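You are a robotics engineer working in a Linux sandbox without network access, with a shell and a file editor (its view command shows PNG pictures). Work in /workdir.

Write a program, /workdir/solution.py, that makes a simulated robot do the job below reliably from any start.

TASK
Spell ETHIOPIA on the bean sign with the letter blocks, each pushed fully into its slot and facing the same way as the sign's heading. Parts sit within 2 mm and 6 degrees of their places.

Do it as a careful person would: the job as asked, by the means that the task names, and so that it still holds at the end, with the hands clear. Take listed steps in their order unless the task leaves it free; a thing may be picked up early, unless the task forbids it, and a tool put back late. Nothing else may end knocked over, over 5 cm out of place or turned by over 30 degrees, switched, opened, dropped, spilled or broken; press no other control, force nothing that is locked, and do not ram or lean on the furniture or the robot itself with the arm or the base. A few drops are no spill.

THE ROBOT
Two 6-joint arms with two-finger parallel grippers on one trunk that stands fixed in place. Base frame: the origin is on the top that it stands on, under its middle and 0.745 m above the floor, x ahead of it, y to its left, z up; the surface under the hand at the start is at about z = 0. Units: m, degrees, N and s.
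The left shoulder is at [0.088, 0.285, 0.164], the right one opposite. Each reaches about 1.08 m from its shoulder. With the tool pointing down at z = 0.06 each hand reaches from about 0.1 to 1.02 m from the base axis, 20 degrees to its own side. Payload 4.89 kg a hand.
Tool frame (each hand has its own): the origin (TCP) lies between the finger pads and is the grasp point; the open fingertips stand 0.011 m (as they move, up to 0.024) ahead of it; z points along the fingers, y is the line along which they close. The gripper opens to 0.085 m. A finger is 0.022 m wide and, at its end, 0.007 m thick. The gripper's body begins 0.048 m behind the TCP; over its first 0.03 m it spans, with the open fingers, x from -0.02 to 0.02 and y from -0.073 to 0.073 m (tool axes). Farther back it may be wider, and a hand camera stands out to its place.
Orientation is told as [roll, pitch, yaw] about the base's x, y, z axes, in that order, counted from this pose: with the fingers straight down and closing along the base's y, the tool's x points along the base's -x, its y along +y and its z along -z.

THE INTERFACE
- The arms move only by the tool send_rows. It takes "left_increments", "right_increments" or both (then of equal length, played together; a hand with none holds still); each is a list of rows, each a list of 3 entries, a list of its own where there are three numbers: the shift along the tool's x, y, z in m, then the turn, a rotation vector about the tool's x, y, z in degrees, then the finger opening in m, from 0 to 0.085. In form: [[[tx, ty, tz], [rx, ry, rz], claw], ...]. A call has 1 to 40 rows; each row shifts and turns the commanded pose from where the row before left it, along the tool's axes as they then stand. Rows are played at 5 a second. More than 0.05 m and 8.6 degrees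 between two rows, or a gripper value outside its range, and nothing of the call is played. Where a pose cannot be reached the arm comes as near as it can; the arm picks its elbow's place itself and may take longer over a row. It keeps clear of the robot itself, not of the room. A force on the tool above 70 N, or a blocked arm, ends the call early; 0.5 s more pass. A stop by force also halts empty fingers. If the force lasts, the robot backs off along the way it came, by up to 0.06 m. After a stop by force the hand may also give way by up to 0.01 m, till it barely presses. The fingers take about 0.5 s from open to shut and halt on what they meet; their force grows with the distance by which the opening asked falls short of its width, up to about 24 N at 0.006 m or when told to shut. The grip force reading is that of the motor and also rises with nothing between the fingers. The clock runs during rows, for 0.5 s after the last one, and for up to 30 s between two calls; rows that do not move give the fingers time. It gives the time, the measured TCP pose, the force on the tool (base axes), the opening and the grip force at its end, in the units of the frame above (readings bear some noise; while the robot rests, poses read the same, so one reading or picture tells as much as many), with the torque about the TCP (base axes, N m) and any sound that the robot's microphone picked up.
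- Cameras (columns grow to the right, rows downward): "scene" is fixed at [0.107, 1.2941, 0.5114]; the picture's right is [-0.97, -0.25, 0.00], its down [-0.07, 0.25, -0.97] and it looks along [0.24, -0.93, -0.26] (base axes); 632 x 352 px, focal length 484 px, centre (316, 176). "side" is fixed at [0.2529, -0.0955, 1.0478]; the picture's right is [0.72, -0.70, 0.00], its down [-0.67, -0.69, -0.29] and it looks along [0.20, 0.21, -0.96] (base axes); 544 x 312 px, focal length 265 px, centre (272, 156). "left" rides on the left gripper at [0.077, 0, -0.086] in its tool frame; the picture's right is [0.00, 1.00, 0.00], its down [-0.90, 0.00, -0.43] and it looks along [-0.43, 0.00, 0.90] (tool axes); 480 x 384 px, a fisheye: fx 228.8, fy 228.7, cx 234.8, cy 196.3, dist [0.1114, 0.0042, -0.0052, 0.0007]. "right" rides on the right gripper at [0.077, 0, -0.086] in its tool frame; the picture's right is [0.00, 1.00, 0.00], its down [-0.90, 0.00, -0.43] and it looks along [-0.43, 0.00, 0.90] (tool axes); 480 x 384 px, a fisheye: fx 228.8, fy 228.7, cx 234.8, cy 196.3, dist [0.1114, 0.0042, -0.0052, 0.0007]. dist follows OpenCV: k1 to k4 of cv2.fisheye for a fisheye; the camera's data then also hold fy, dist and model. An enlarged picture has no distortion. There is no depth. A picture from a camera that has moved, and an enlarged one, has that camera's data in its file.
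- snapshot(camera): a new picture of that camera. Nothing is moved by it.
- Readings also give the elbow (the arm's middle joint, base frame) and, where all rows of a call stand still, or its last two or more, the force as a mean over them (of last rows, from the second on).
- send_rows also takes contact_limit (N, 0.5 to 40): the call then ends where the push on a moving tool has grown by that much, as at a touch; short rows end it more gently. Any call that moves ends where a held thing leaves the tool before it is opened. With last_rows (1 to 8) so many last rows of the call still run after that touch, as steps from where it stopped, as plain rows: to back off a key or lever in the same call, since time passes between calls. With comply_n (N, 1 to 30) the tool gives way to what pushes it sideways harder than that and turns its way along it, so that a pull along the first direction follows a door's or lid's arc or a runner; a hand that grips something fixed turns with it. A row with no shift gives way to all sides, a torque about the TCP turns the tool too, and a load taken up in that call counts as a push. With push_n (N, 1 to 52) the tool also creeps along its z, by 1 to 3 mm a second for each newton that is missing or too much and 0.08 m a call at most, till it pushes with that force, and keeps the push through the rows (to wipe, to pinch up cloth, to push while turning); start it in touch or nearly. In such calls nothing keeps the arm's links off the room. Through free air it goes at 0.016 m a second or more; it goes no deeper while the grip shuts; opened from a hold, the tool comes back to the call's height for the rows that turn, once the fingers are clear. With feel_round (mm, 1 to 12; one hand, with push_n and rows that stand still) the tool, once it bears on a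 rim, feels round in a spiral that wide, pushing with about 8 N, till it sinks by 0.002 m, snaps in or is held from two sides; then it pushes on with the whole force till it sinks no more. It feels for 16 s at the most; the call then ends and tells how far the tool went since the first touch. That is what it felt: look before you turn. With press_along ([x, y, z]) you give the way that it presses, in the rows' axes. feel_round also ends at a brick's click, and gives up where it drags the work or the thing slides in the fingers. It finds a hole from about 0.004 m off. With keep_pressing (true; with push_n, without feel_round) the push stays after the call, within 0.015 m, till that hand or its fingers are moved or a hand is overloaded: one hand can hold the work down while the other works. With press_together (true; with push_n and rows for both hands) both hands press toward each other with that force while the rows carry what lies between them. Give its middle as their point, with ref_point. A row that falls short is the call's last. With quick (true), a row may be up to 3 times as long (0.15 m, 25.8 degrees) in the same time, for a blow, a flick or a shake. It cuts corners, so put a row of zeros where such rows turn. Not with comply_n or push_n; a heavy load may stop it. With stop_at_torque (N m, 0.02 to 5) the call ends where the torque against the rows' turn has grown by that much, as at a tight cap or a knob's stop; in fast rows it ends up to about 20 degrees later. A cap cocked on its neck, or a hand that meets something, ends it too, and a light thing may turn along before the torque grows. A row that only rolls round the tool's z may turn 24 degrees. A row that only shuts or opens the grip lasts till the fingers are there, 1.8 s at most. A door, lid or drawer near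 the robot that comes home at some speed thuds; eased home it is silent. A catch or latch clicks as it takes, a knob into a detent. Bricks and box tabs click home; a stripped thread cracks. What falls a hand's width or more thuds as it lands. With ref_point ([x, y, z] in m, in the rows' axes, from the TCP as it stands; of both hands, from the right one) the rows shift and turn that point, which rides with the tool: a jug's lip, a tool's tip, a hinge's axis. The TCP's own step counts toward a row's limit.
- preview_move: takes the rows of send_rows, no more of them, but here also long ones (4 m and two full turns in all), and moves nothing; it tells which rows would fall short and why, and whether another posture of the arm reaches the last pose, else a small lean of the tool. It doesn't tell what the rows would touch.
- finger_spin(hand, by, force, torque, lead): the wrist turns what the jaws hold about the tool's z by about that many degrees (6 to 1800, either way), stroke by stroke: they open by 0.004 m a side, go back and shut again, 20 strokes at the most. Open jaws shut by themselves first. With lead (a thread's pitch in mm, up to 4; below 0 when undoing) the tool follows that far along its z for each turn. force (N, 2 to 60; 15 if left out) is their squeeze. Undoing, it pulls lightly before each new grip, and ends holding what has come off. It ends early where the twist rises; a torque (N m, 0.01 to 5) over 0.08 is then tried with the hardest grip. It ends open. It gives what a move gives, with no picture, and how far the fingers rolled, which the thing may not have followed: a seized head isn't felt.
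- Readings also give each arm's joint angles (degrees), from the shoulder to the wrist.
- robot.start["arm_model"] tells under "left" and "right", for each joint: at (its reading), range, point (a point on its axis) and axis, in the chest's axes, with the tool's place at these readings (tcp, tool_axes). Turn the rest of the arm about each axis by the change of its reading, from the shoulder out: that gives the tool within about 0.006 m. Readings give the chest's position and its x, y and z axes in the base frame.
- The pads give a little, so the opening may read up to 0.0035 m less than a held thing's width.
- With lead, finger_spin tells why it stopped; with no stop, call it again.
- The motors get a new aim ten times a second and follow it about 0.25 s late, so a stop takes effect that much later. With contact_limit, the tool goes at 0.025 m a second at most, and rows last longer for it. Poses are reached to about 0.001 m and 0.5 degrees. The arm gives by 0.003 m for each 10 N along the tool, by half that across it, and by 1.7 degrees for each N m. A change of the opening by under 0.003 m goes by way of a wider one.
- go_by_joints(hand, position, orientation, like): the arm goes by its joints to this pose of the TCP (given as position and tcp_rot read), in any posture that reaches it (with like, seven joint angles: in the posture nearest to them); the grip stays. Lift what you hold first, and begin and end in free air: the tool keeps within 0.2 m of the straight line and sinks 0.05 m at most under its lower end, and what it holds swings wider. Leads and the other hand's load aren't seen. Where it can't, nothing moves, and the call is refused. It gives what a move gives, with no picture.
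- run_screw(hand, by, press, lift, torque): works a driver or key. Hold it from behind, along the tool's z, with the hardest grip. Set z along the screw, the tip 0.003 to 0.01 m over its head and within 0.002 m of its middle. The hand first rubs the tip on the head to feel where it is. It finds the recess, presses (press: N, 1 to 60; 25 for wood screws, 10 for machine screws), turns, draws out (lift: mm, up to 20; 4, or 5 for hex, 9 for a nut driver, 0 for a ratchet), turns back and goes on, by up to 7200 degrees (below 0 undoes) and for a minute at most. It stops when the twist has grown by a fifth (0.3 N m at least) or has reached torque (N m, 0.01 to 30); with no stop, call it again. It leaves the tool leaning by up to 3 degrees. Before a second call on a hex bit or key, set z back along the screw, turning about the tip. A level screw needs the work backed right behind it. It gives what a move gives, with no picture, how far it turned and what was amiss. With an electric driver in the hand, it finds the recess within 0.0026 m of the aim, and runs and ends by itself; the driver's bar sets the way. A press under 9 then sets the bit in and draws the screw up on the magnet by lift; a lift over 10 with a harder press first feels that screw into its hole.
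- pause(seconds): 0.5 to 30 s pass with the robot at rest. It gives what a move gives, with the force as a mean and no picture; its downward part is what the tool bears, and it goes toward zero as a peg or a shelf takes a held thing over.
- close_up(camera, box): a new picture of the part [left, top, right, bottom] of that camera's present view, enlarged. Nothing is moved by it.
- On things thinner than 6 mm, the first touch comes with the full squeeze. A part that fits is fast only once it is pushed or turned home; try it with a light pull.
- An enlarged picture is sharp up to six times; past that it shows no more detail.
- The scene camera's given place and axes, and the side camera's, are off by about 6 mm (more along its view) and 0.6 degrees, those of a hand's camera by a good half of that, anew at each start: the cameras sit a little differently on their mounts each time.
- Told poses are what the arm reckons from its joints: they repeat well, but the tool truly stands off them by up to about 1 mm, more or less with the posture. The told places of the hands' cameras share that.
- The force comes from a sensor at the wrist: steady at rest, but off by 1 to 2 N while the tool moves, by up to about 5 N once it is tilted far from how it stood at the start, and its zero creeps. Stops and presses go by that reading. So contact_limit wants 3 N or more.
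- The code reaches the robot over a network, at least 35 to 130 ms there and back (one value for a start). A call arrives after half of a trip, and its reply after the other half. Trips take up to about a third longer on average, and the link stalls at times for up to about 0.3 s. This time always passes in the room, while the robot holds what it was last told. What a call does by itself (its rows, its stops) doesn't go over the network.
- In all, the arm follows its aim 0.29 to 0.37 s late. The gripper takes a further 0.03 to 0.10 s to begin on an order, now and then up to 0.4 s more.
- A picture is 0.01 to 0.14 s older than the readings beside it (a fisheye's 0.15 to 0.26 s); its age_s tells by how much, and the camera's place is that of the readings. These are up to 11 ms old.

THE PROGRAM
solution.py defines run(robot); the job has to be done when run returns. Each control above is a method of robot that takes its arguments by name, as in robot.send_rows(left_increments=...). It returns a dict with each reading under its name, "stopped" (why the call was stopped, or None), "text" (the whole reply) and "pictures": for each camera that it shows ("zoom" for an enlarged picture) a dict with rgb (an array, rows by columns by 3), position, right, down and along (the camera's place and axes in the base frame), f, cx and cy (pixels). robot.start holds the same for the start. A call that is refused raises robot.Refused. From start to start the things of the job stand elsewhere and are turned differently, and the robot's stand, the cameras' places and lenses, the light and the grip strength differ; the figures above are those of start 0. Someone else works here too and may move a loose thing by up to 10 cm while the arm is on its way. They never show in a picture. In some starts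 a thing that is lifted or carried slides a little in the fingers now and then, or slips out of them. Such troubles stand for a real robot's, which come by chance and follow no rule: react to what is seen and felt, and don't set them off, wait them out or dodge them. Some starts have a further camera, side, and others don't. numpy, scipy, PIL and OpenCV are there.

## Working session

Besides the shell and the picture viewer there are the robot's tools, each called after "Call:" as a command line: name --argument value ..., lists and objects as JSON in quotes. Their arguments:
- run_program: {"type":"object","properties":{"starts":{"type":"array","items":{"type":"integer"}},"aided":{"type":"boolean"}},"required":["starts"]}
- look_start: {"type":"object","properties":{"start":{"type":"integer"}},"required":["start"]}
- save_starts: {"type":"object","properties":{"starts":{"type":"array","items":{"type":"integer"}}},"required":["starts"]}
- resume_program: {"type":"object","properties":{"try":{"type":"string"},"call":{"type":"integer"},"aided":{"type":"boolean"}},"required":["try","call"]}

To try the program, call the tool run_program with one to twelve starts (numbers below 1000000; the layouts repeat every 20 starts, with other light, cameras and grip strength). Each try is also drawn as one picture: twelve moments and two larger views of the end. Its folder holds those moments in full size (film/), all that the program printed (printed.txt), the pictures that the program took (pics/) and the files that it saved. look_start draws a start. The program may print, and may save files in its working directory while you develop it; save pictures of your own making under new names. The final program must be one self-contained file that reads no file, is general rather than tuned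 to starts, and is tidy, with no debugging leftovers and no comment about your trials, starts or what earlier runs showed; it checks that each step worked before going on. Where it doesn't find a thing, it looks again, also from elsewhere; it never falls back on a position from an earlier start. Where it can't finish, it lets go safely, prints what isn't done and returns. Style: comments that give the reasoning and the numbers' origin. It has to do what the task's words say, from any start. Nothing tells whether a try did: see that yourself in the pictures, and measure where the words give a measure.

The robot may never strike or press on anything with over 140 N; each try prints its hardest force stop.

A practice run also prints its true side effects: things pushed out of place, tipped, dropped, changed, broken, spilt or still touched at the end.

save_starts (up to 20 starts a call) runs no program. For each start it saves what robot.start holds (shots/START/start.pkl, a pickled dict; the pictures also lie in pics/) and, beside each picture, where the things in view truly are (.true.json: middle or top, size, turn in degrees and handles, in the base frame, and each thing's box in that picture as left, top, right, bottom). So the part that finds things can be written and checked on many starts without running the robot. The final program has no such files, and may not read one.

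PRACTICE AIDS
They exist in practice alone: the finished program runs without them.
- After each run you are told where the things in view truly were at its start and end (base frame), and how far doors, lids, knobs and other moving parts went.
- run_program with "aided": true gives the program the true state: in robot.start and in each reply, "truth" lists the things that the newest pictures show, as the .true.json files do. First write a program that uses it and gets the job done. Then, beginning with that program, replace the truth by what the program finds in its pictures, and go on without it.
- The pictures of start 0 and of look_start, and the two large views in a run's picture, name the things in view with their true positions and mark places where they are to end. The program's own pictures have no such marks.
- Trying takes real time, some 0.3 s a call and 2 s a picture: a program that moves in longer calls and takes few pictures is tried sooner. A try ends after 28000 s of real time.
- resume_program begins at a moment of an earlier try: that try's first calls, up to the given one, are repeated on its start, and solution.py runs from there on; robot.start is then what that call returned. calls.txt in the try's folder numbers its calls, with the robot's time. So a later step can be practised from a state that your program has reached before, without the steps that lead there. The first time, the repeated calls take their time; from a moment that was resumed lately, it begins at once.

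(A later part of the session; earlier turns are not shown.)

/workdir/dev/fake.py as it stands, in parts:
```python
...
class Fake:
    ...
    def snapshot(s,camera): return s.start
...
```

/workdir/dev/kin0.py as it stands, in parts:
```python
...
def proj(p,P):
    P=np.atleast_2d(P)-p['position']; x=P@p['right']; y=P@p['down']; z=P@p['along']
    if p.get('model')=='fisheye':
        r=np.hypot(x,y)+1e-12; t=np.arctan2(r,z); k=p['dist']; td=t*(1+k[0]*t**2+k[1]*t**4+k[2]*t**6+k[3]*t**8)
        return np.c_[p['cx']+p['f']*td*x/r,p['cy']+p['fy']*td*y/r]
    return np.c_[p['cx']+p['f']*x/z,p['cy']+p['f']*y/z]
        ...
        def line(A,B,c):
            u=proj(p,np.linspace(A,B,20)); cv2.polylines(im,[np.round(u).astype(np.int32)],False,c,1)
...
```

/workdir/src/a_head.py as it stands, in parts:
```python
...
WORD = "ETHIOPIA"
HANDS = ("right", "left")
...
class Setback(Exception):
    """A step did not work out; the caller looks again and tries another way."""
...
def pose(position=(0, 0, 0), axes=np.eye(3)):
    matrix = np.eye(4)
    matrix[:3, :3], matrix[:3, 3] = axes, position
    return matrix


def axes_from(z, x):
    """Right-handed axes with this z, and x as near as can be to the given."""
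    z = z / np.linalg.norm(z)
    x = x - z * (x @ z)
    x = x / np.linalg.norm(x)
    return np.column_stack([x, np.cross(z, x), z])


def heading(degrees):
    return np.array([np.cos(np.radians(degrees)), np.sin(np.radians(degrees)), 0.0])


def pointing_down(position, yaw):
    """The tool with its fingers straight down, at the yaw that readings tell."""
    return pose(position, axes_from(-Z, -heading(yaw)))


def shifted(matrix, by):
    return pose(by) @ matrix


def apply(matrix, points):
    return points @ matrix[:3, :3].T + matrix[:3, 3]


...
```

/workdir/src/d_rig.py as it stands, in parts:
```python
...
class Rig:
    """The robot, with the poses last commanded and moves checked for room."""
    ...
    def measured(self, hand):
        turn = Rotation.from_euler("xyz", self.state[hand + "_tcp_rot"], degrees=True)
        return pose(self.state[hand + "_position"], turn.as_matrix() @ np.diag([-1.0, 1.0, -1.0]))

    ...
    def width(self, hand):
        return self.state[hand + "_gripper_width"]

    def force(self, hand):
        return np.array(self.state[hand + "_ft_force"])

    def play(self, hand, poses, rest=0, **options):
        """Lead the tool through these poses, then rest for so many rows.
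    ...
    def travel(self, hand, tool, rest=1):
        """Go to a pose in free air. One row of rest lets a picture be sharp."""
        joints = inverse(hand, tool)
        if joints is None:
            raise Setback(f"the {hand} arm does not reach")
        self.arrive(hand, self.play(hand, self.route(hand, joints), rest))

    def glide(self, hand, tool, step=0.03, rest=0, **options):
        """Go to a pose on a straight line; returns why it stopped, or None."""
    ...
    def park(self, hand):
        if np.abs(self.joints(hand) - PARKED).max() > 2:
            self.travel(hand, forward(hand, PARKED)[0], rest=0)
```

View /tmp/a.png

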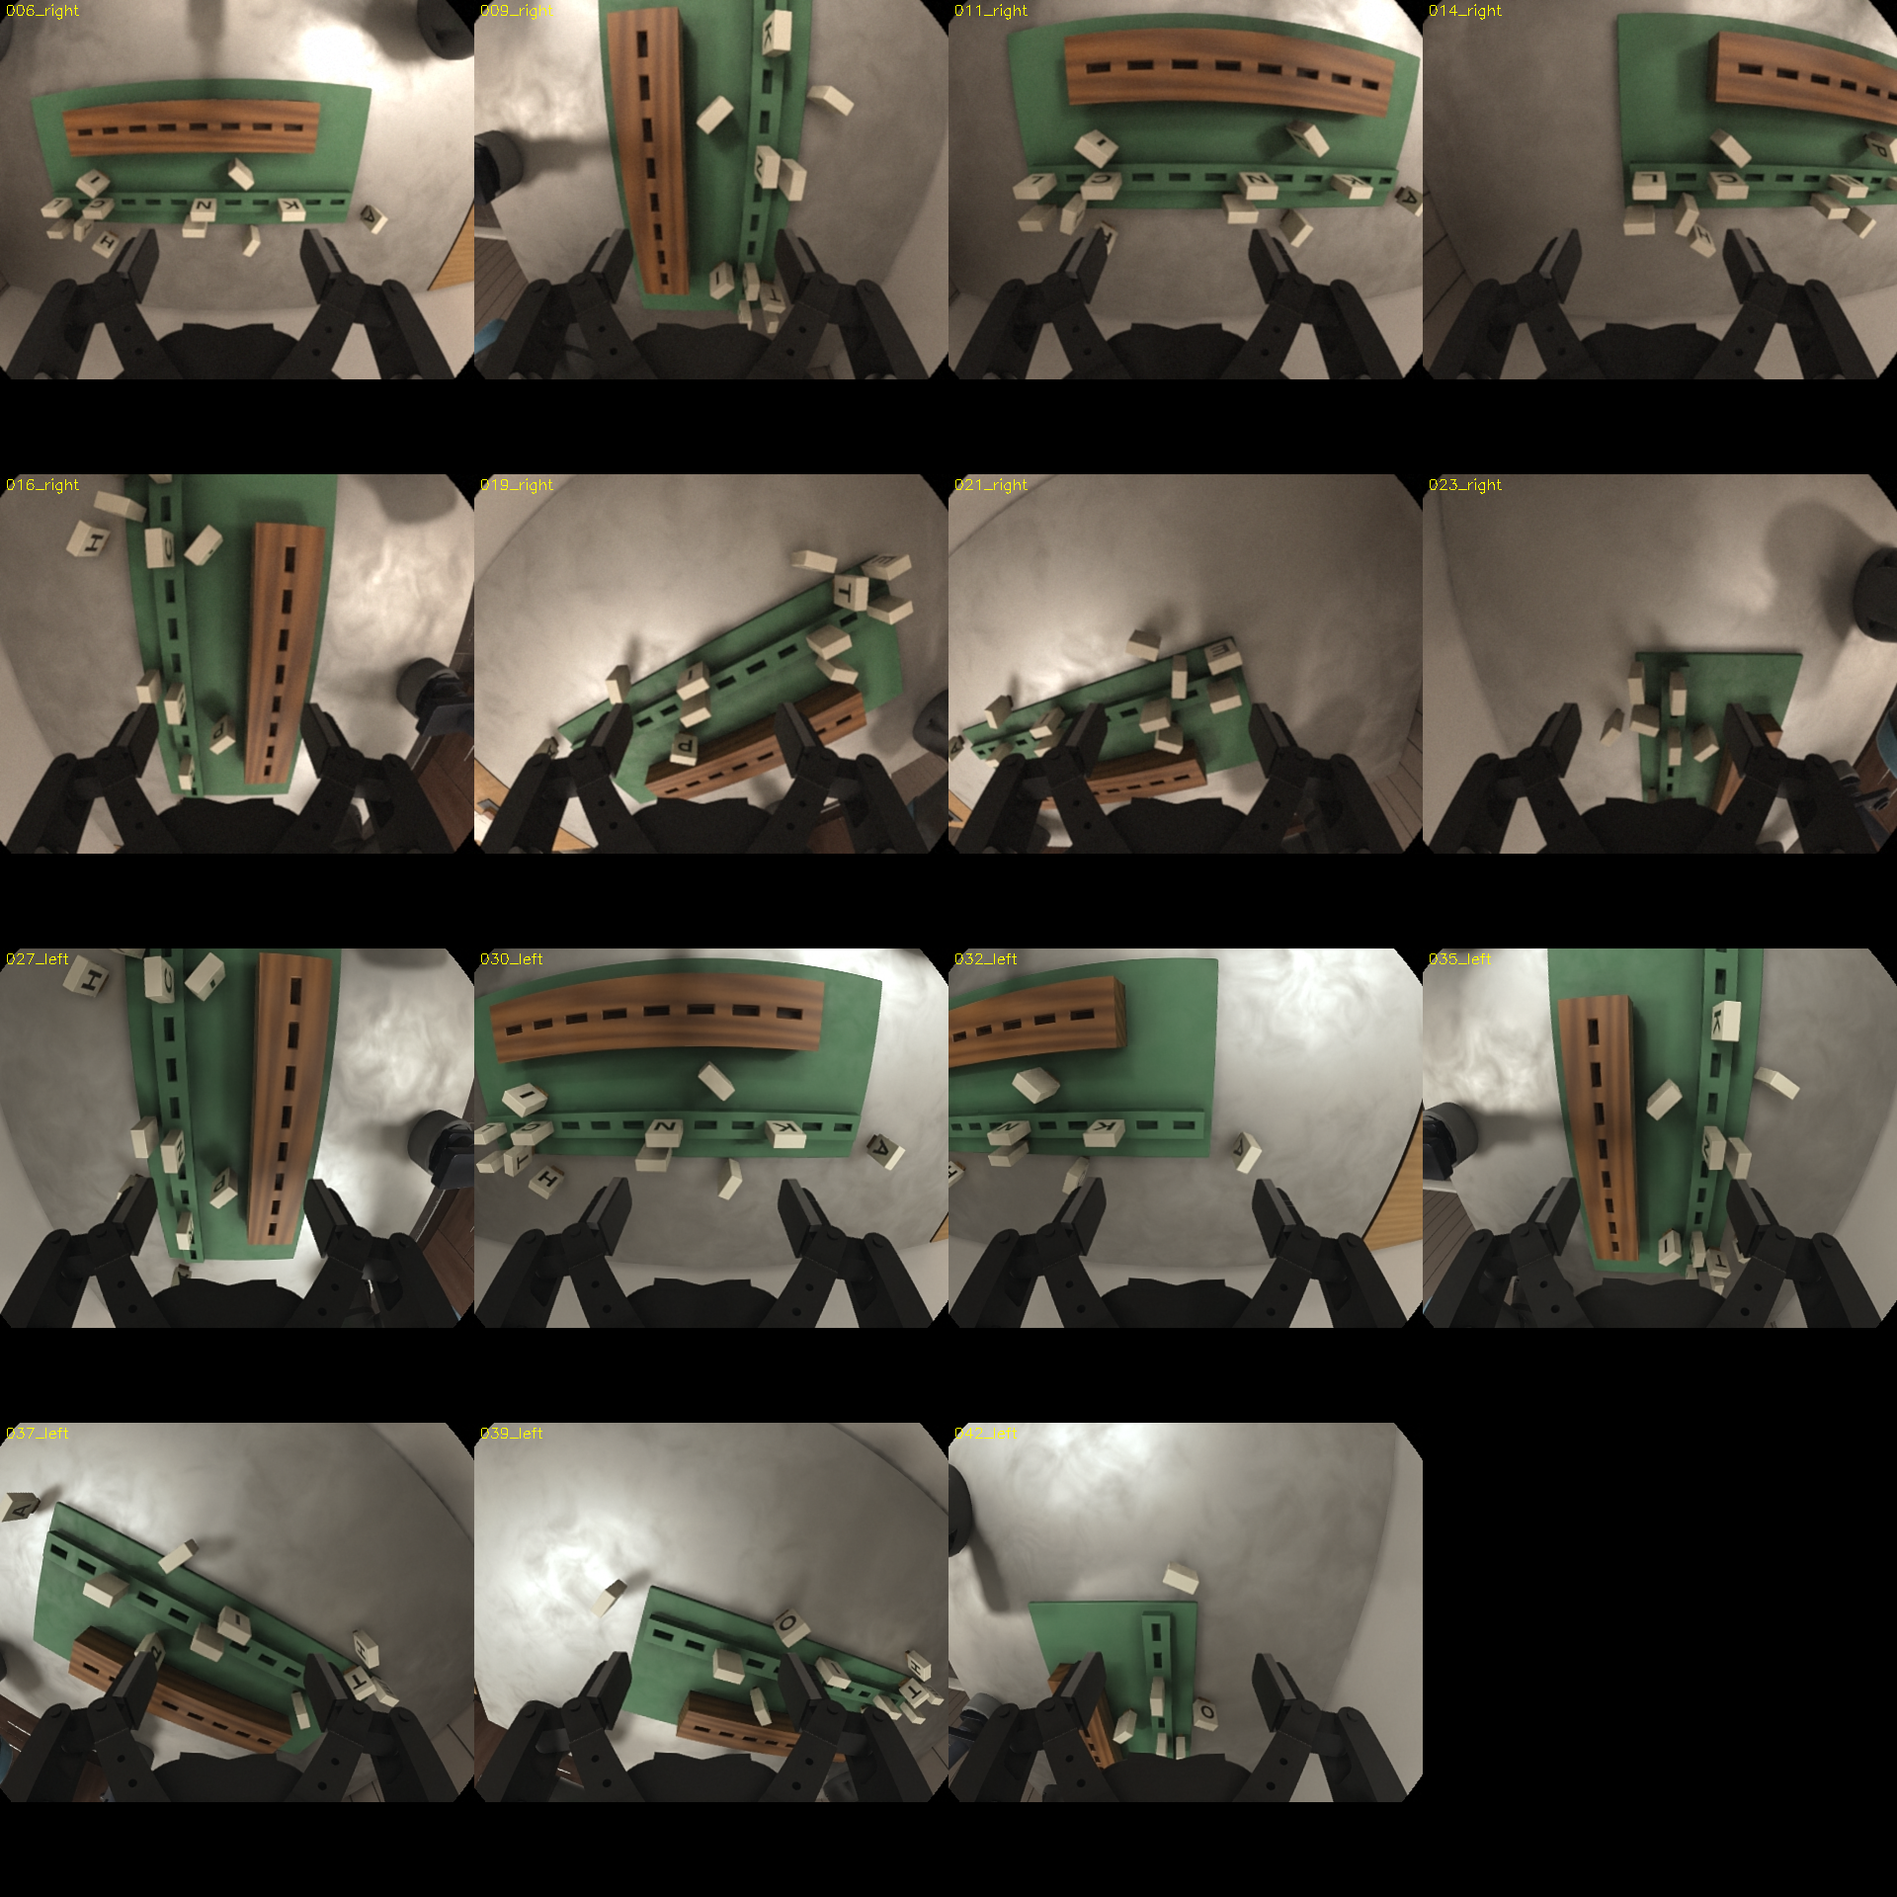

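```bash
cd /workdir; cat > dev/cal0.py <<'E'
import sys,pickle,glob,numpy as np,cv2
sys.path.insert(0,'/workdir'); sys.path.insert(0,'/workdir/dev')
from kin0 import proj
from scipy.optimize import least_squares
from scipy.spatial.transform import Rotation as Rot
def rect(p,c,hx,hy,res,z):
    xs=np.arange(-hx,hx+1e-9,res); ys=np.arange(-hy,hy+1e-9,res)
    G=np.stack(np.meshgrid(c[0]+xs,c[1]+ys,indexing='ij'),-1); P=np.c_[G.reshape(-1,2),np.full(G.shape[0]*G.shape[1],z)]
    u=proj(p,P).reshape(*G.shape).astype(np.float32)
    return cv2.remap(p['rgb'],u[...,0],u[...,1],cv2.INTER_CUBIC),xs,ys
if __name__=='__main__':
    log=pickle.load(open('runs/004_start0/log.pkl','rb'))
    out=[]
    for c,p,st in log[:8]:
        im,xs,ys=rect(p,[0.275,0.025],0.042,0.195,0.00025,0.057); 
        for k in range(-4,4):
            y=int((0.195+(k+.5)*0.042)/0.00025); cv2.line(im,(y,120),(y,140),(255,255,0),1)
        out.append(im[60:-60,:,::-1])
    cv2.imwrite('/tmp/a.png',np.vstack(out[:6]))
E
python3 dev/cal0.py
```

```text
(no output)
```

View /tmp/a.png

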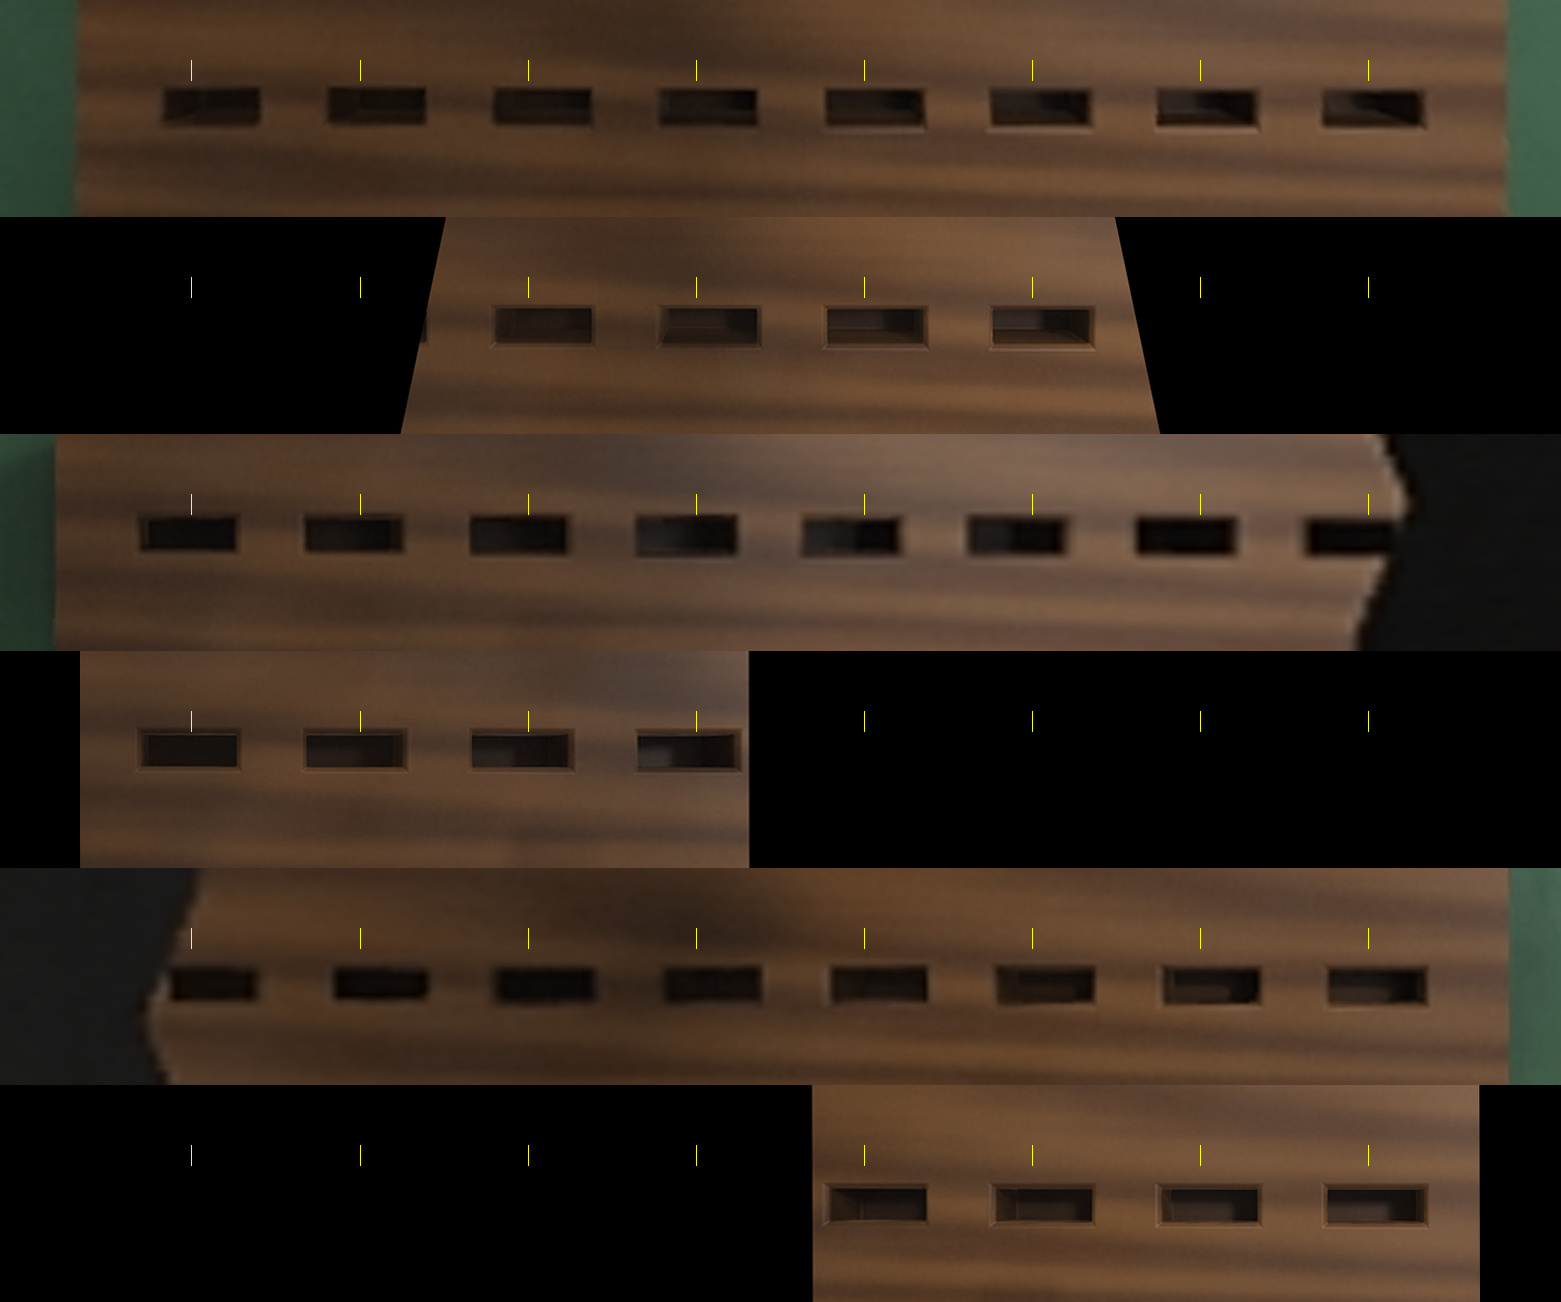

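```bash
cd /workdir; cat > src/c1_view.py <<'E'
# --------------------------------------------------------------------------
# The gripper's shape and the hand cameras
# --------------------------------------------------------------------------

# The hand camera in tool axes, as the robot's description gives it.
CAMERA_ON_TOOL = pose([0.077, 0, -0.086], axes_from(np.array([-0.431, 0, 0.902]), Y))


def tip_ahead(opening):
    """How far the fingertips are ahead of the TCP.

    They swing on 57.5 mm links: 11 mm ahead when open, 24 mm when nearly shut."""
    return np.sqrt(0.0575 ** 2 - (opening / 2 - 0.0055) ** 2) - 0.033


def gripper_parts(opening):
    """The gripper as convex parts in tool axes, each given by two rectangles.

    A rectangle is (half x, least y, greatest y, z); measured in side views."""
    inner, tip = opening / 2, tip_ahead(opening)
    finger = [((0.011, inner, inner + 0.008, tip), (0.011, inner, inner + 0.015, tip - 0.036)),
              ((0.014, inner, inner + 0.020, tip - 0.036), (0.020, inner, inner + 0.032, tip - 0.050)),
              ((0.020, inner, inner + 0.032, tip - 0.050), (0.020, 0.0, 0.073, -0.085))]
    mirrored = [[(x, -far, -near, z) for x, near, far, z in part] for part in finger]
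    body = [((0.032, -0.04, 0.04, -0.062), (0.04, -0.04, 0.04, -0.085))]
    return [np.array([[[(side * x, y, z) for y in (near, far)] for side in (-1, 1)] for x, near, far, z in part])
            for part in finger + mirrored + body]


class View:
    """One picture of a hand camera, with the tool's pose when it was taken."""

    def __init__(self, hand, picture, tool, opening, mount=np.eye(4)):
        self.hand, self.picture, self.tool, self.mount = hand, picture, tool, mount
        self.told = pose(picture["position"], axes_from(np.array(picture["along"]), np.array(picture["right"])))
        # Logarithms make an edge equally strong in glare and in shadow; the
        # offset keeps the grain of dark parts small.
        self.shade = np.log(cv2.GaussianBlur(picture["rgb"].astype(np.float32), (0, 0), 0.7) + 12)
        self.free = self.beside_gripper(opening)

    @property
    def camera(self):
        return self.told @ self.mount

    @property
    def eye(self):
        return self.camera[:3, 3]

    def project(self, points):
        """The pixels (column, row) at which points of the base frame appear."""
        lens, camera = self.picture, self.camera
        local = (points - camera[:3, 3]) @ camera[:3, :3]
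        if lens.get("model") == "fisheye":
            radius = np.hypot(local[..., 0], local[..., 1]) + 1e-12
            angle = np.arctan2(radius, local[..., 2])
            scale = angle * np.polyval([*lens["dist"][::-1], 1], angle ** 2) / radius
        else:
            scale = 1 / np.maximum(local[..., 2], 1e-6)
        focal = np.array([lens["f"], lens.get("fy", lens["f"])])
        # The told centre counts from the picture's corner, not a pixel's middle.
        return local[..., :2] * scale[..., None] * focal + [lens["cx"] - 0.5, lens["cy"] - 0.5]

    def beside_gripper(self, opening):
        """A mask of the pixels that the camera's own gripper does not hide."""
        free = np.ones(self.shade.shape[:2], np.uint8)
        for part in gripper_parts(opening):
            corners = part.reshape(-1, 3)
            outline = np.linspace(corners[:, None], corners[None], 5).reshape(-1, 3)
            pixels = np.clip(self.project(apply(self.tool, outline)), -3000, 3000)
            cv2.fillConvexPoly(free, cv2.convexHull(pixels.astype(np.int32)), 0)
        if self.picture.get("model") == "fisheye":   # its corners are black
            rows, columns = np.indices(free.shape)
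            free[np.hypot(columns - self.picture["cx"], rows - self.picture["cy"]) > 272] = 0
        return cv2.erode(free, np.ones((5, 5), np.uint8), borderValue=0).astype(np.float32)

    @staticmethod
    def at(image, pixels):
        """An image's values at pixels of any array shape; 0 outside of it."""
        flat = pixels.reshape(-1, 2).astype(np.float32)
        padded = np.resize(flat, (len(flat) // 1000 + 1, 1000, 2))   # remap wants rows of limited length
        values = cv2.remap(image, padded, None, cv2.INTER_LINEAR)
        return values.reshape(-1, *image.shape[2:])[:len(flat)].reshape(pixels.shape[:-1] + image.shape[2:])

    def colours(self, points):
        """The log colours at these points, and whether each is in the free part."""
        pixels = self.project(points)
        return self.at(self.shade, pixels), self.at(self.free, pixels) > 0.99


def plane_grid(frame, half_x, half_y, step):
    """Points on the x-y plane of a frame, x along the rows, centred on its origin."""
    xs, ys = (step * np.arange(-round(half / step), round(half / step) + 1) for half in (half_x, half_y))
    return apply(frame, np.stack([*np.meshgrid(xs, ys), np.zeros((len(ys), len(xs)))], axis=-1))


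def small_move(numbers):
    """A pose from a shift (m) and a rotation vector (radians)."""
    return pose(numbers[:3], Rotation.from_rotvec(numbers[3:]).as_matrix())


E
cat > src/c2_sign.py <<'E'
# --------------------------------------------------------------------------
# Finding the sign, and calibrating the hand cameras on its slots
# --------------------------------------------------------------------------

# The sign's frame: origin in the middle of its top, x in the reading
# direction, y away from the reader, z up. Sizes are measured in close-ups.
SIGN_TOP = 0.057
SLOT_PITCH = 0.043
SLOT_HALF = np.array([0.0125, 0.0045])
SLOT_RIM = -0.001      # the dark opening begins under a chamfer


def slot_frame(sign, slot):
    return sign @ pose([(slot - (len(WORD) - 1) / 2) * SLOT_PITCH, 0, 0])


def find_sign(view):
    """The sign's frame to a few millimetres from one view, or None.

    The sign is the place where eight dark spots at the slots' pitch lie in a
    row on reddish wood. It is taken to be read from the robot's side."""
    step = 0.002
    grid = plane_grid(pose([view.eye[0], view.eye[1], SIGN_TOP]), 0.45, 0.45, step)
    colours, free = view.colours(grid)
    red = cv2.GaussianBlur(colours[..., 0], (0, 0), 1)
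    darker = cv2.morphologyEx(red, cv2.MORPH_BLACKHAT, np.ones((9, 9), np.uint8))
    wood = cv2.blur((colours[..., 0] - colours[..., 1] > 0.2) * np.float32(free), (15, 15))
    spots = np.minimum(darker, 0.5) * wood
    best = (0, None)
    for angle in range(-180, 0):
        along = heading(angle)[:2] * SLOT_PITCH / step
        score = 0
        for place in np.arange(-3.5, 4, 0.5):   # the slots count for it, the webs between against
            shift = np.float32([[1, 0, -place * along[0]], [0, 1, -place * along[1]]])
            score = score + cv2.warpAffine(spots, shift, spots.shape[::-1]) * (1 if place % 1 else -1)
        score = cv2.GaussianBlur(score, (0, 0), 1.5)
        if score.max() > best[0]:
            best = (score.max(), pose(grid.reshape(-1, 3)[score.argmax()], axes_from(Z, heading(angle))))
    return best[1] if best[0] > 0.6 else None


def find_slot(view, slot, search):
    """Where the view shows the middle of the slot expected at this frame, or None.

    The opening is the rectangle whose four sides all step from dark to light."""
    step, reach = 0.00025, 4
    half = np.round(SLOT_HALF / step).astype(int)
    grid = plane_grid(slot @ pose([0, 0, SLOT_RIM]), *(SLOT_HALF + search + 2 * reach * step), step)
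    colours, free = view.colours(grid)
    sight = view.eye - slot[:3, 3]
    if not free.all() or sight[2] < np.hypot(*sight[:2]):   # flatter than 45 degrees, the rim hides it
        return None
    red = cv2.GaussianBlur(colours[..., 0], (0, 0), 1.2)
    ends = cv2.blur(np.gradient(red, axis=1), (1, 2 * half[1] - 7))
    sides = cv2.blur(np.gradient(red, axis=0), (2 * half[0] - 7, 1))
    steps = np.array([np.roll(ends, -half[0], 1), -np.roll(ends, half[0], 1),
                      np.roll(sides, -half[1], 0), -np.roll(sides, half[1], 0)])
    inside = np.s_[half[1] + 2 * reach:-half[1] - 2 * reach, half[0] + 2 * reach:-half[0] - 2 * reach]
    score = np.sqrt(np.maximum(steps, 0)).mean(axis=0)[inside]
    row, column = np.unravel_index(score.argmax(), score.shape)
    if steps[:, *inside][:, row, column].min() < 0.012:
        return None
    weights = np.maximum(score - 0.9 * score.max(), 0)
    return np.tensordot(weights, grid[inside], 2) / weights.sum()


def calibrate(views, sign):
    """Fit the sign's frame and both cameras' mounts to the slots in all views.

    The mounts are off by some 4 mm and 0.4 degrees, which views at different
    yaws tell apart from the sign's own place. Returns the frame and the mounts."""
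    mounts = {view.hand: view.mount for view in views}
    numbers = np.zeros(15)

    def unpack(numbers):
        return (sign @ small_move([*numbers[:2], 0, 0, 0, numbers[2]]),
                {hand: small_move(numbers[3 + 6 * i:9 + 6 * i]) for i, hand in enumerate(HANDS)})

    def misfit(numbers):
        frame, mounts = unpack(numbers)
        errors = [numbers[3:] / np.tile([0.004] * 3 + [0.007] * 3, 2)]
        for view, slot, pixel in sightings:
            view.mount = mounts[view.hand]
            errors.append((view.project(apply(slot_frame(frame, slot), SLOT_RIM * Z)) - pixel) / 0.3)
        return np.concatenate(errors)

    for search in (0.016, 0.003):
        frame, mounts = unpack(numbers)
        sightings = []
        for view, slot in itertools.product(views, range(len(WORD))):
            view.mount = mounts[view.hand]
            middle = find_slot(view, slot_frame(frame, slot), search)
            if middle is not None:
                sightings.append((view, slot, view.project(middle)))
        numbers = least_squares(misfit, numbers, loss="soft_l1", x_scale=0.004).x
    fitting = np.abs(misfit(numbers)[12:]).reshape(-1, 2).max(axis=1) < 3
    #DEV
    print('calib n',len(sightings),fitting.sum(),'rms px',np.round(0.3*np.sqrt(np.mean(misfit(numbers)[12:]**2)),3),np.round(numbers[3:]*1000,1))
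    #END
    for hand in HANDS:
        if sum(good and view.hand == hand for good, (view, _, _) in zip(fitting, sightings)) < 10:
            raise Setback(f"the {hand} camera sees too few of the sign's slots")
    frame, mounts = unpack(numbers)
    for view in views:
        view.mount = mounts[view.hand]
    return frame, mounts


E
cat > dev/build.sh <<'E'
#!/bin/bash
# usage: build.sh main-part
cd /workdir; cat src/a_head.py src/b_arms.py src/c*.py src/d_rig.py "$@" > solution.py
E
chmod +x dev/build.sh; dev/build.sh
cat > dev/t_cal.py <<'E'
import sys,pickle,glob,time,numpy as np,cv2
sys.path.insert(0,'/workdir')
import solution as S
def load(d):
    L=pickle.load(open(d+'/log.pkl','rb'))
    return L,[S.View(h,p,T,0.085) for h,tag,p,T in L['log']]
if __name__=='__main__':
  for pitch in [0.042,0.043]:
    S.SLOT_PITCH=pitch
    for d in sorted(glob.glob('runs/005_*')):
        L,V=load(d); t=time.time(); s=S.find_sign(V[0]); t1=time.time()-t
        f,m=S.calibrate(V,s)
        print(d,L['sign'].round(3),s[:2,3].round(4),f[:2,3].round(4),np.degrees(np.arctan2(f[1,0],f[0,0])).round(2),round(t1,1),round(time.time()-t,1))
    cv2.imwrite('/tmp/a.png',np.hstack([(v.picture['rgb'][...,::-1]*(0.5+0.5*v.free[...,None])+60*(1-v.free[...,None])*[0,0,1]).astype(np.uint8) for v in (V[1],V[-3])]))
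E
python3 dev/t_cal.py
```

```text
calib n 56 32 rms px 1.089 [-1.4  0.9 -0.4  0.7 -2.5 -2.8 -2.4 -1.   8.5  3.1  4.2 -0. ]
runs/005_start0 [0.275 0.025 0.   ] [0.2774 0.0302] [0.2778 0.025 ] -90.04 1.5 2.3
calib n 56 35 rms px 0.961 [  1.3  -5.1   9.4   1.8 -10.8   1.6   2.3   1.6   6.7  -4.4  -5.   -5.4]
runs/005_start13 [ 0.275 -0.025  0.   ] [ 0.2812 -0.0237] [ 0.2775 -0.0254] -89.95 1.5 2.2
calib n 57 33 rms px 0.886 [ 2.3 -0.2 -5.2  0.3 -1.  -2.3  1.   0.1  1.9  2.2 -7.5 -4.2]
runs/005_start15 [ 0.275 -0.025  0.   ] [ 0.2791 -0.024 ] [ 0.2767 -0.0259] -89.96 1.5 2.2
calib n 56 32 rms px 0.933 [-0.3  2.4  2.8  2.8 -1.9 -0.3 -3.3  1.4  4.7  0.3 -6.  -2.8]
runs/005_start17 [0.175 0.025 0.   ] [0.1748 0.0255] [0.1761 0.024 ] -90.03 1.4 2.1
calib n 56 28 rms px 0.997 [ 2.7 -4.   7.6  3.4 -2.2 -5.5  0.3 -0.6 11.1  3.7 -6.5 -4.6]
runs/005_start4 [0.175 0.075 0.   ] [0.1751 0.0734] [0.1758 0.0737] -90.03 1.4 2.1
calib n 48 25 rms px 1.119 [ 1.2  2.4  9.5  2.5  4.9  7.6  2.1  1.5  2.8  8.9 -0.3 -0.2]
runs/005_start8 [ 0.125 -0.025  0.   ] [ 0.1238 -0.0273] [ 0.1274 -0.0239] -90.29 1.6 2.4
calib n 57 40 rms px 0.598 [-2.7  1.6 -5.   3.3 -1.4 -1.3 -2.7 -0.3  4.7  4.3  6.2  6. ]
runs/005_start0 [0.275 0.025 0.   ] [0.2774 0.0302] [0.2759 0.0252] -90.12 1.5 2.2
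calib n 56 50 rms px 0.431 [ 0.5 -4.9  5.7  2.2 -9.7  1.7  2.   3.3  2.7 -0.2 -2.2 -1. ]
runs/005_start13 [ 0.275 -0.025  0.   ] [ 0.2812 -0.0237] [ 0.2761 -0.0253] -90.01 1.5 2.3
calib n 58 49 rms px 0.432 [ 1.6 -0.1 -9.5  1.  -0.  -1.4  1.   2.  -2.5  8.5 -4.1 -1.4]
runs/005_start15 [ 0.275 -0.025  0.   ] [ 0.2791 -0.024 ] [ 0.2749 -0.0257] -89.99 1.5 2.2
calib n 57 53 rms px 0.396 [-1.6  1.5 -1.7 -1.7  1.5  0.1 -2.8  3.   0.6  5.8 -4.2 -0.2]
runs/005_start17 [0.175 0.025 0.   ] [0.1748 0.0255] [0.1742 0.0243] -90.0 1.5 2.3
calib n 56 51 rms px 0.454 [ 1.6 -4.8  2.3 -1.3 -0.6 -6.   0.6  0.6  6.2  8.1 -3.2 -2.4]
runs/005_start4 [0.175 0.075 0.   ] [0.1751 0.0734] [0.1736 0.0738] -89.99 1.5 2.2
calib n 51 44 rms px 0.456 [ 1.8  3.9  4.9  7.3 -0.7  2.9  1.8  1.  -1.8  6.1  1.6  4.3]
runs/005_start8 [ 0.125 -0.025  0.   ] [ 0.1218 -0.0253] [ 0.1254 -0.024 ] -90.28 1.5 2.2
```

View /tmp/a.png

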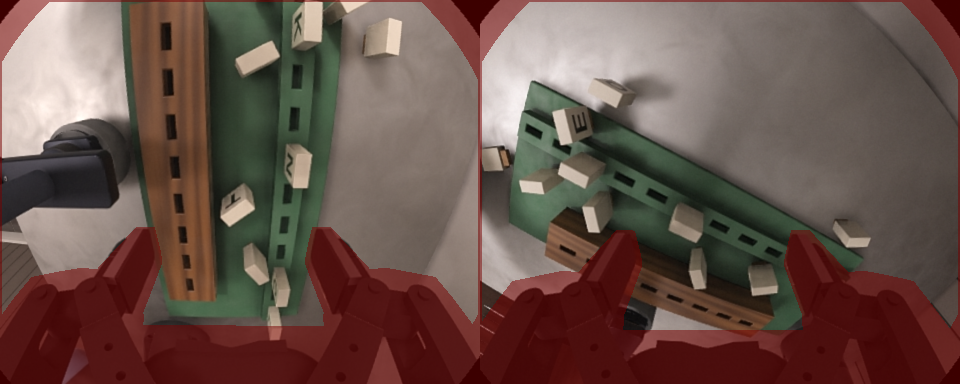

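```bash
cd /workdir; cat > /tmp/t.py <<'E'
import sys; sys.path.insert(0,'/workdir/dev')
from t_cal import *
for d in sorted(glob.glob('runs/005_*'))[:3]:
    L,V=load(d); f,m=S.calibrate(V,S.find_sign(V[0]))
    for i,v in enumerate(V):
        r=[(S.find_slot(v,S.slot_frame(f,k),0.003),S.slot_frame(f,k)[:3,3]) for k in range(8)]
        r=np.array([(a-b)[:2]*1000 for a,b in r if a is not None])
        if len(r): print(i,v.hand,len(r),r.mean(0).round(2),r.std(0).round(2),v.picture['age_s'])
E
python3 /tmp/t.py
cat > src/z_test.py <<'E'
import pickle, time
def run(robot):
    rig=Rig(robot); log=[]; A=np.array
    def snap(h,box=None):
        r=robot.snapshot(camera=h) if box is None else robot.close_up(camera=h,box=box)
        p=list(r['pictures'].values())[0]; log.append((h,p,{k:rig.measured(k) for k in HANDS},dict(rig.opening)))
        return View(h,p,rig.measured(h),rig.width(h))
    def rep(tag,h='right'):
        print(tag,'z',round(rig.aim[h][2,3],4),'err',((rig.measured(h)[:3,3]-rig.aim[h][:3,3])*1000).round(1),'F',rig.force(h),'T',rig.state[h+'_wrist_torque'],'w',rig.width(h),[(t['centre'],t['yaw'],t['tilt']) for t in rig.state['truth'] if 'letter p' in t['name']],rig.state['stopped'],rig.state['t'],[l for l in rig.state['text'].split('\n') if not l.startswith(('left','right','chest','t:'))])
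    for h in HANDS:
        a=rig.aim[h]; rig.glide(h,shifted(a,[min(0,0.42-a[0,3]),0,0.04]))
    rig.wall=0.735
    s=np.sqrt(.5); T=pose([0.42,-0.02,0.25],axes_from(A([0,s,-s]),A([0,-s,-s])))
    rig.park('left'); rig.opening['right']=0.03; rig.travel('right',T)
    cam=pose(apply(T,A([-0.2,0,-0.03])),axes_from(T[:3,0],T[:3,2]))
    cam=pose(apply(T,A([-0.2,0,-0.03])),axes_from(T[:3,0],-X)); 
    tl=cam@np.linalg.inv(CAMERA_ON_TOOL)
    try:
        tl=pose(apply(T,A([-0.2,0,-0.03])),axes_from(T[:3,0],Y*0-X)); tl=tl@pose([-0.077,0,0.086])
        rig.travel('left',tl,2); snap('left'); snap('left',[160,10,320,170])
        T2=T@pose(axes=Rotation.from_rotvec([0,0,np.pi/2]).as_matrix()); rig.glide('right',T2,rest=2); snap('left'); snap('left',[100,0,360,260])
    except Setback as e: print(e)
    rig.park('left'); snap('left')
    # settle test
    rig.opening['right']=0.036
    rig.travel('right',pointing_down([0.275,0.10,0.2],-90),0)
    for i in range(4): snap('right'); 
    rig.travel('right',pointing_down([0.359,0.307,0.15],-40))
    rig.glide('right',pointing_down([0.359,0.307,0.076],-40),rest=1)
    rig.opening['right']=0; rig.play('right',[],1); rep('shut')
    rig.glide('right',pointing_down([0.359,0.307,0.18],-40),rest=1); rep('lifted')
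    y=0.025-0.5*0.043
    rig.travel('right',pointing_down([0.275,y,0.18],-90),2); snap('right',[175,110,295,270])
    for dx,dy in [(0,0),(0.001,0),(-0.001,0),(0.002,0),(-0.002,0),(0,0.002),(0,-0.002)]:
        rig.glide('right',pointing_down([0.275+dx,y+dy,0.124],-90),rest=2); rep(f'above {dx} {dy}')
        rig.glide('right',pointing_down([0.275+dx,y+dy,0.102],-90),step=0.002,contact_limit=8); rep('   down')
        if dx==dy==0:
            rig.play('right',[],2,push_n=15); rep('   push'); snap('right',[175,110,295,270])
            rig.glide('right',shifted(rig.measured('right'),[0,0,0.003]),rest=2); rep('   pull')
        rig.glide('right',pointing_down([0.275+dx,y+dy,0.124],-90),step=0.005); rep('   up')
    snap('right',[175,110,295,270])
    pickle.dump(log,open('log.pkl','wb'))
E
dev/build.sh src/z_test.py
```

```text
calib n 57 40 rms px 0.598 [-2.7  1.6 -5.   3.3 -1.4 -1.3 -2.7 -0.3  4.7  4.3  6.2  6. ]
0 right 8 [-0.15  0.18] [0.23 0.31] 0.171
1 right 7 [-0.86 -0.08] [0.14 0.26] 0.165
2 right 8 [-0.21  0.31] [0.17 0.27] 0.17
3 right 4 [ 0.16 -0.4 ] [0.05 0.15] 0.188
4 right 6 [-0.21  0.34] [0.11 0.37] 0.169
8 left 7 [ 0.94 -0.78] [0.56 0.88] 0.226
9 left 8 [0.1  0.05] [0.15 0.68] 0.208
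10 left 3 [-0.23  0.12] [0.24 0.15] 0.213
11 left 6 [ 1.24 -0.2 ] [0.26 0.5 ] 0.194
calib n 56 50 rms px 0.431 [ 0.5 -4.9  5.7  2.2 -9.7  1.7  2.   3.3  2.7 -0.2 -2.2 -1. ]
0 right 8 [0.28 0.09] [0.31 0.28] 0.187
1 right 7 [-0.12  0.55] [0.32 0.19] 0.203
2 right 8 [-0.03  0.21] [0.12 0.18] 0.215
3 right 3 [-0.04 -0.25] [0.04 0.17] 0.207
4 right 6 [0.1  0.54] [0.08 0.33] 0.199
8 left 7 [-0.26 -0.49] [0.58 0.22] 0.205
9 left 8 [ 0.04 -0.33] [0.23 0.46] 0.187
10 left 3 [-0.34  0.19] [0.08 0.34] 0.189
11 left 6 [ 0.02 -0.95] [0.21 0.33] 0.201
calib n 58 49 rms px 0.432 [ 1.6 -0.1 -9.5  1.  -0.  -1.4  1.   2.  -2.5  8.5 -4.1 -1.4]
0 right 8 [0.26 0.07] [0.16 0.22] 0.169
1 right 7 [0.1 0.3] [0.23 0.21] 0.181
2 right 8 [-0.09  0.33] [0.1  0.21] 0.182
3 right 4 [-0.04 -0.3 ] [0.03 0.35] 0.178
4 right 6 [1.11 0.22] [0.3  0.26] 0.179
8 left 7 [-0.46 -0.46] [0.57 0.35] 0.195
9 left 8 [-0.04 -0.42] [0.16 0.3 ] 0.174
10 left 4 [-0.12  0.56] [0.19 0.4 ] 0.192
11 left 6 [-0.14 -0.84] [0.13 0.27] 0.171
```

Call:
run_program --starts '[0]' --aided true

```text
start 0: the program ran to its end; ended at 72 s after 48 calls; force stops 0; side effects: letter p1 is still touched; picture: runs/006_start0/film.png
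truly, at the start (base frame, m): letter e block middle [0.517, -0.028, 0.018], turned 50.0 degrees; letter t block middle [0.514, 0.076, 0.018], turned -25.0 degrees; letter h block middle [0.504, 0.26, 0.008], turned -75.0 degrees; letter i block middle [0.348, 0.128, 0.041], turned 161.0 degrees; letter o block middle [0.347, 0.174, 0.041], turned 112.0 degrees; letter p block middle [0.359, 0.307, 0.041], turned 140.0 degrees; letter i block middle [0.515, -0.098, 0.008], turned 101.0 degrees; letter a block middle [0.522, 0.154, 0.008], turned 77.0 degrees; letter c block middle [0.405, -0.136, 0.045], turned -90.0 degrees; letter l block middle [0.405, -0.228, 0.045], turned -90.0 degrees; letter n block middle [0.405, 0.048, 0.045], turned -90.0 degrees; letter k block middle [0.405, 0.186, 0.045], turned -90.0 degrees
truly, at the end (base frame, m): letter e block middle [0.517, -0.028, 0.018], turned 50.0 degrees; letter t block middle [0.514, 0.076, 0.018], turned -25.0 degrees; letter h block middle [0.504, 0.26, 0.008], turned -75.0 degrees; letter i block middle [0.348, 0.128, 0.041], turned 161.0 degrees; letter o block middle [0.347, 0.174, 0.041], turned 113.0 degrees; letter p block middle [0.275, 0.0, 0.089], turned 90.0 degrees; letter i block middle [0.515, -0.098, 0.008], turned 101.0 degrees; letter a block middle [0.522, 0.154, 0.008], turned 77.0 degrees; bean sign middle [0.275, 0.025, 0.035], turned -90.0 degrees; green parts board middle [0.335, 0.025, 0.014], turned -90.0 degrees; letter n block middle [0.405, 0.048, 0.045], turned -90.0 degrees; letter c block middle [0.405, -0.136, 0.045], turned -90.0 degrees; letter k block middle [0.405, 0.186, 0.045], turned -90.0 degrees; letter l block middle [0.405, -0.228, 0.045], turned -90.0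 degrees
as far along as the tool got 55.6 ["stopped in row 6 (right hand): the force on the tool changed by as much as was asked; the commanded pose now lies on the row's line, as far along as the tool got"]
   up z 0.124 err [ 0.2 -0.9 -0.1] F [ 0.   0.1 -0.2] T [-0.01, 0.01, -0.02] w 0.016 [([0.278, 0.002, 0.089], 90.0, 0)] None 56.6 []
above -0.002 0 z 0.124 err [ 1.2 -0.6  0.6] F [ 0.  -0.1 -0.2] T [0.03, 0.01, -0.01] w 0.016 [([0.274, 0.002, 0.09], 90.0, 0)] None 57.9 []
   down z 0.1086 err [0. 0. 0.] F [0.9 1.2 1. ] T [0.04, -0.05, 0.02] w 0.016 [([0.275, 0.003, 0.074], 90.0, 0)] stopped in row 12 (right hand): the force on the tool changed by as much as was asked; the commanded pose now lies on the row's line, as far along as the tool got 60.8 ["stopped in row 12 (right hand): the force on the tool changed by as much as was asked; the commanded pose now lies on the row's line, as far along as the tool got"]
   up z 0.124 err [-0.8 -1.   0.1] F [ 0.6  0.3 -0.8] T [-0.04, 0.09, -0.01] w 0.016 [([0.272, 0.002, 0.089], 90.0, 0)] None 62.3 []
above 0 0.002 z 0.124 err [-0.2 -0.1  0. ] F [-0.5 -0.2  0.1] T [0.02, -0.07, 0.01] w 0.016 [([0.275, 0.005, 0.089], 90.0, 0)] None 63.6 []
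   down z 0.1187 err [0. 0. 0.] F [ 0.2 -0.8 -0.1] T [-0.05, -0.02, 0.01] w 0.016 [([0.275, 0.004, 0.084], 90.0, 0)] stopped in row 6 (right hand): the force on the tool changed by as much as was asked; the commanded pose now lies on the row's line, as far along as the tool got 65.5 ["stopped in row 6 (right hand): the force on the tool changed by as much as was asked; the commanded pose now lies on the row's line, as far along as the tool got"]
   up z 0.124 err [-0.4  0.8  0.4] F [ 0.1  0.  -0.6] T [-0.01, 0.02, -0.02] w 0.016 [([0.275, 0.006, 0.09], 90.0, 0)] None 66.5 []
above 0 -0.002 z 0.124 err [-0.4  0.5  0.4] F [-0.1  0.3 -0.4] T [-0.04, 0.01, -0.01] w 0.016 [([0.275, 0.002, 0.09], 90.0, 0)] None 67.8 []
   down z 0.1087 err [0. 0. 0.] F [-0.3  3.   1.4] T [0.13, 0.04, -0.01] w 0.016 [([0.275, 0.003, 0.074], 90.0, 0)] stopped in row 12 (right hand): the force on the tool changed by as much as was asked; the commanded pose now lies on the row's line, as far along as the tool got 70.8 ["stopped in row 12 (right hand): the force on the tool changed by as much as was asked; the commanded pose now lies on the row's line, as far along as the tool got"]
   up z 0.124 err [-0.2 -1.  -0.7] F [ 0.   0.2 -0.8] T [-0.03, 0.0, -0.03] w 0.016 [([0.275, 0.001, 0.089], 90.0, 1)] None 72.3 []
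```

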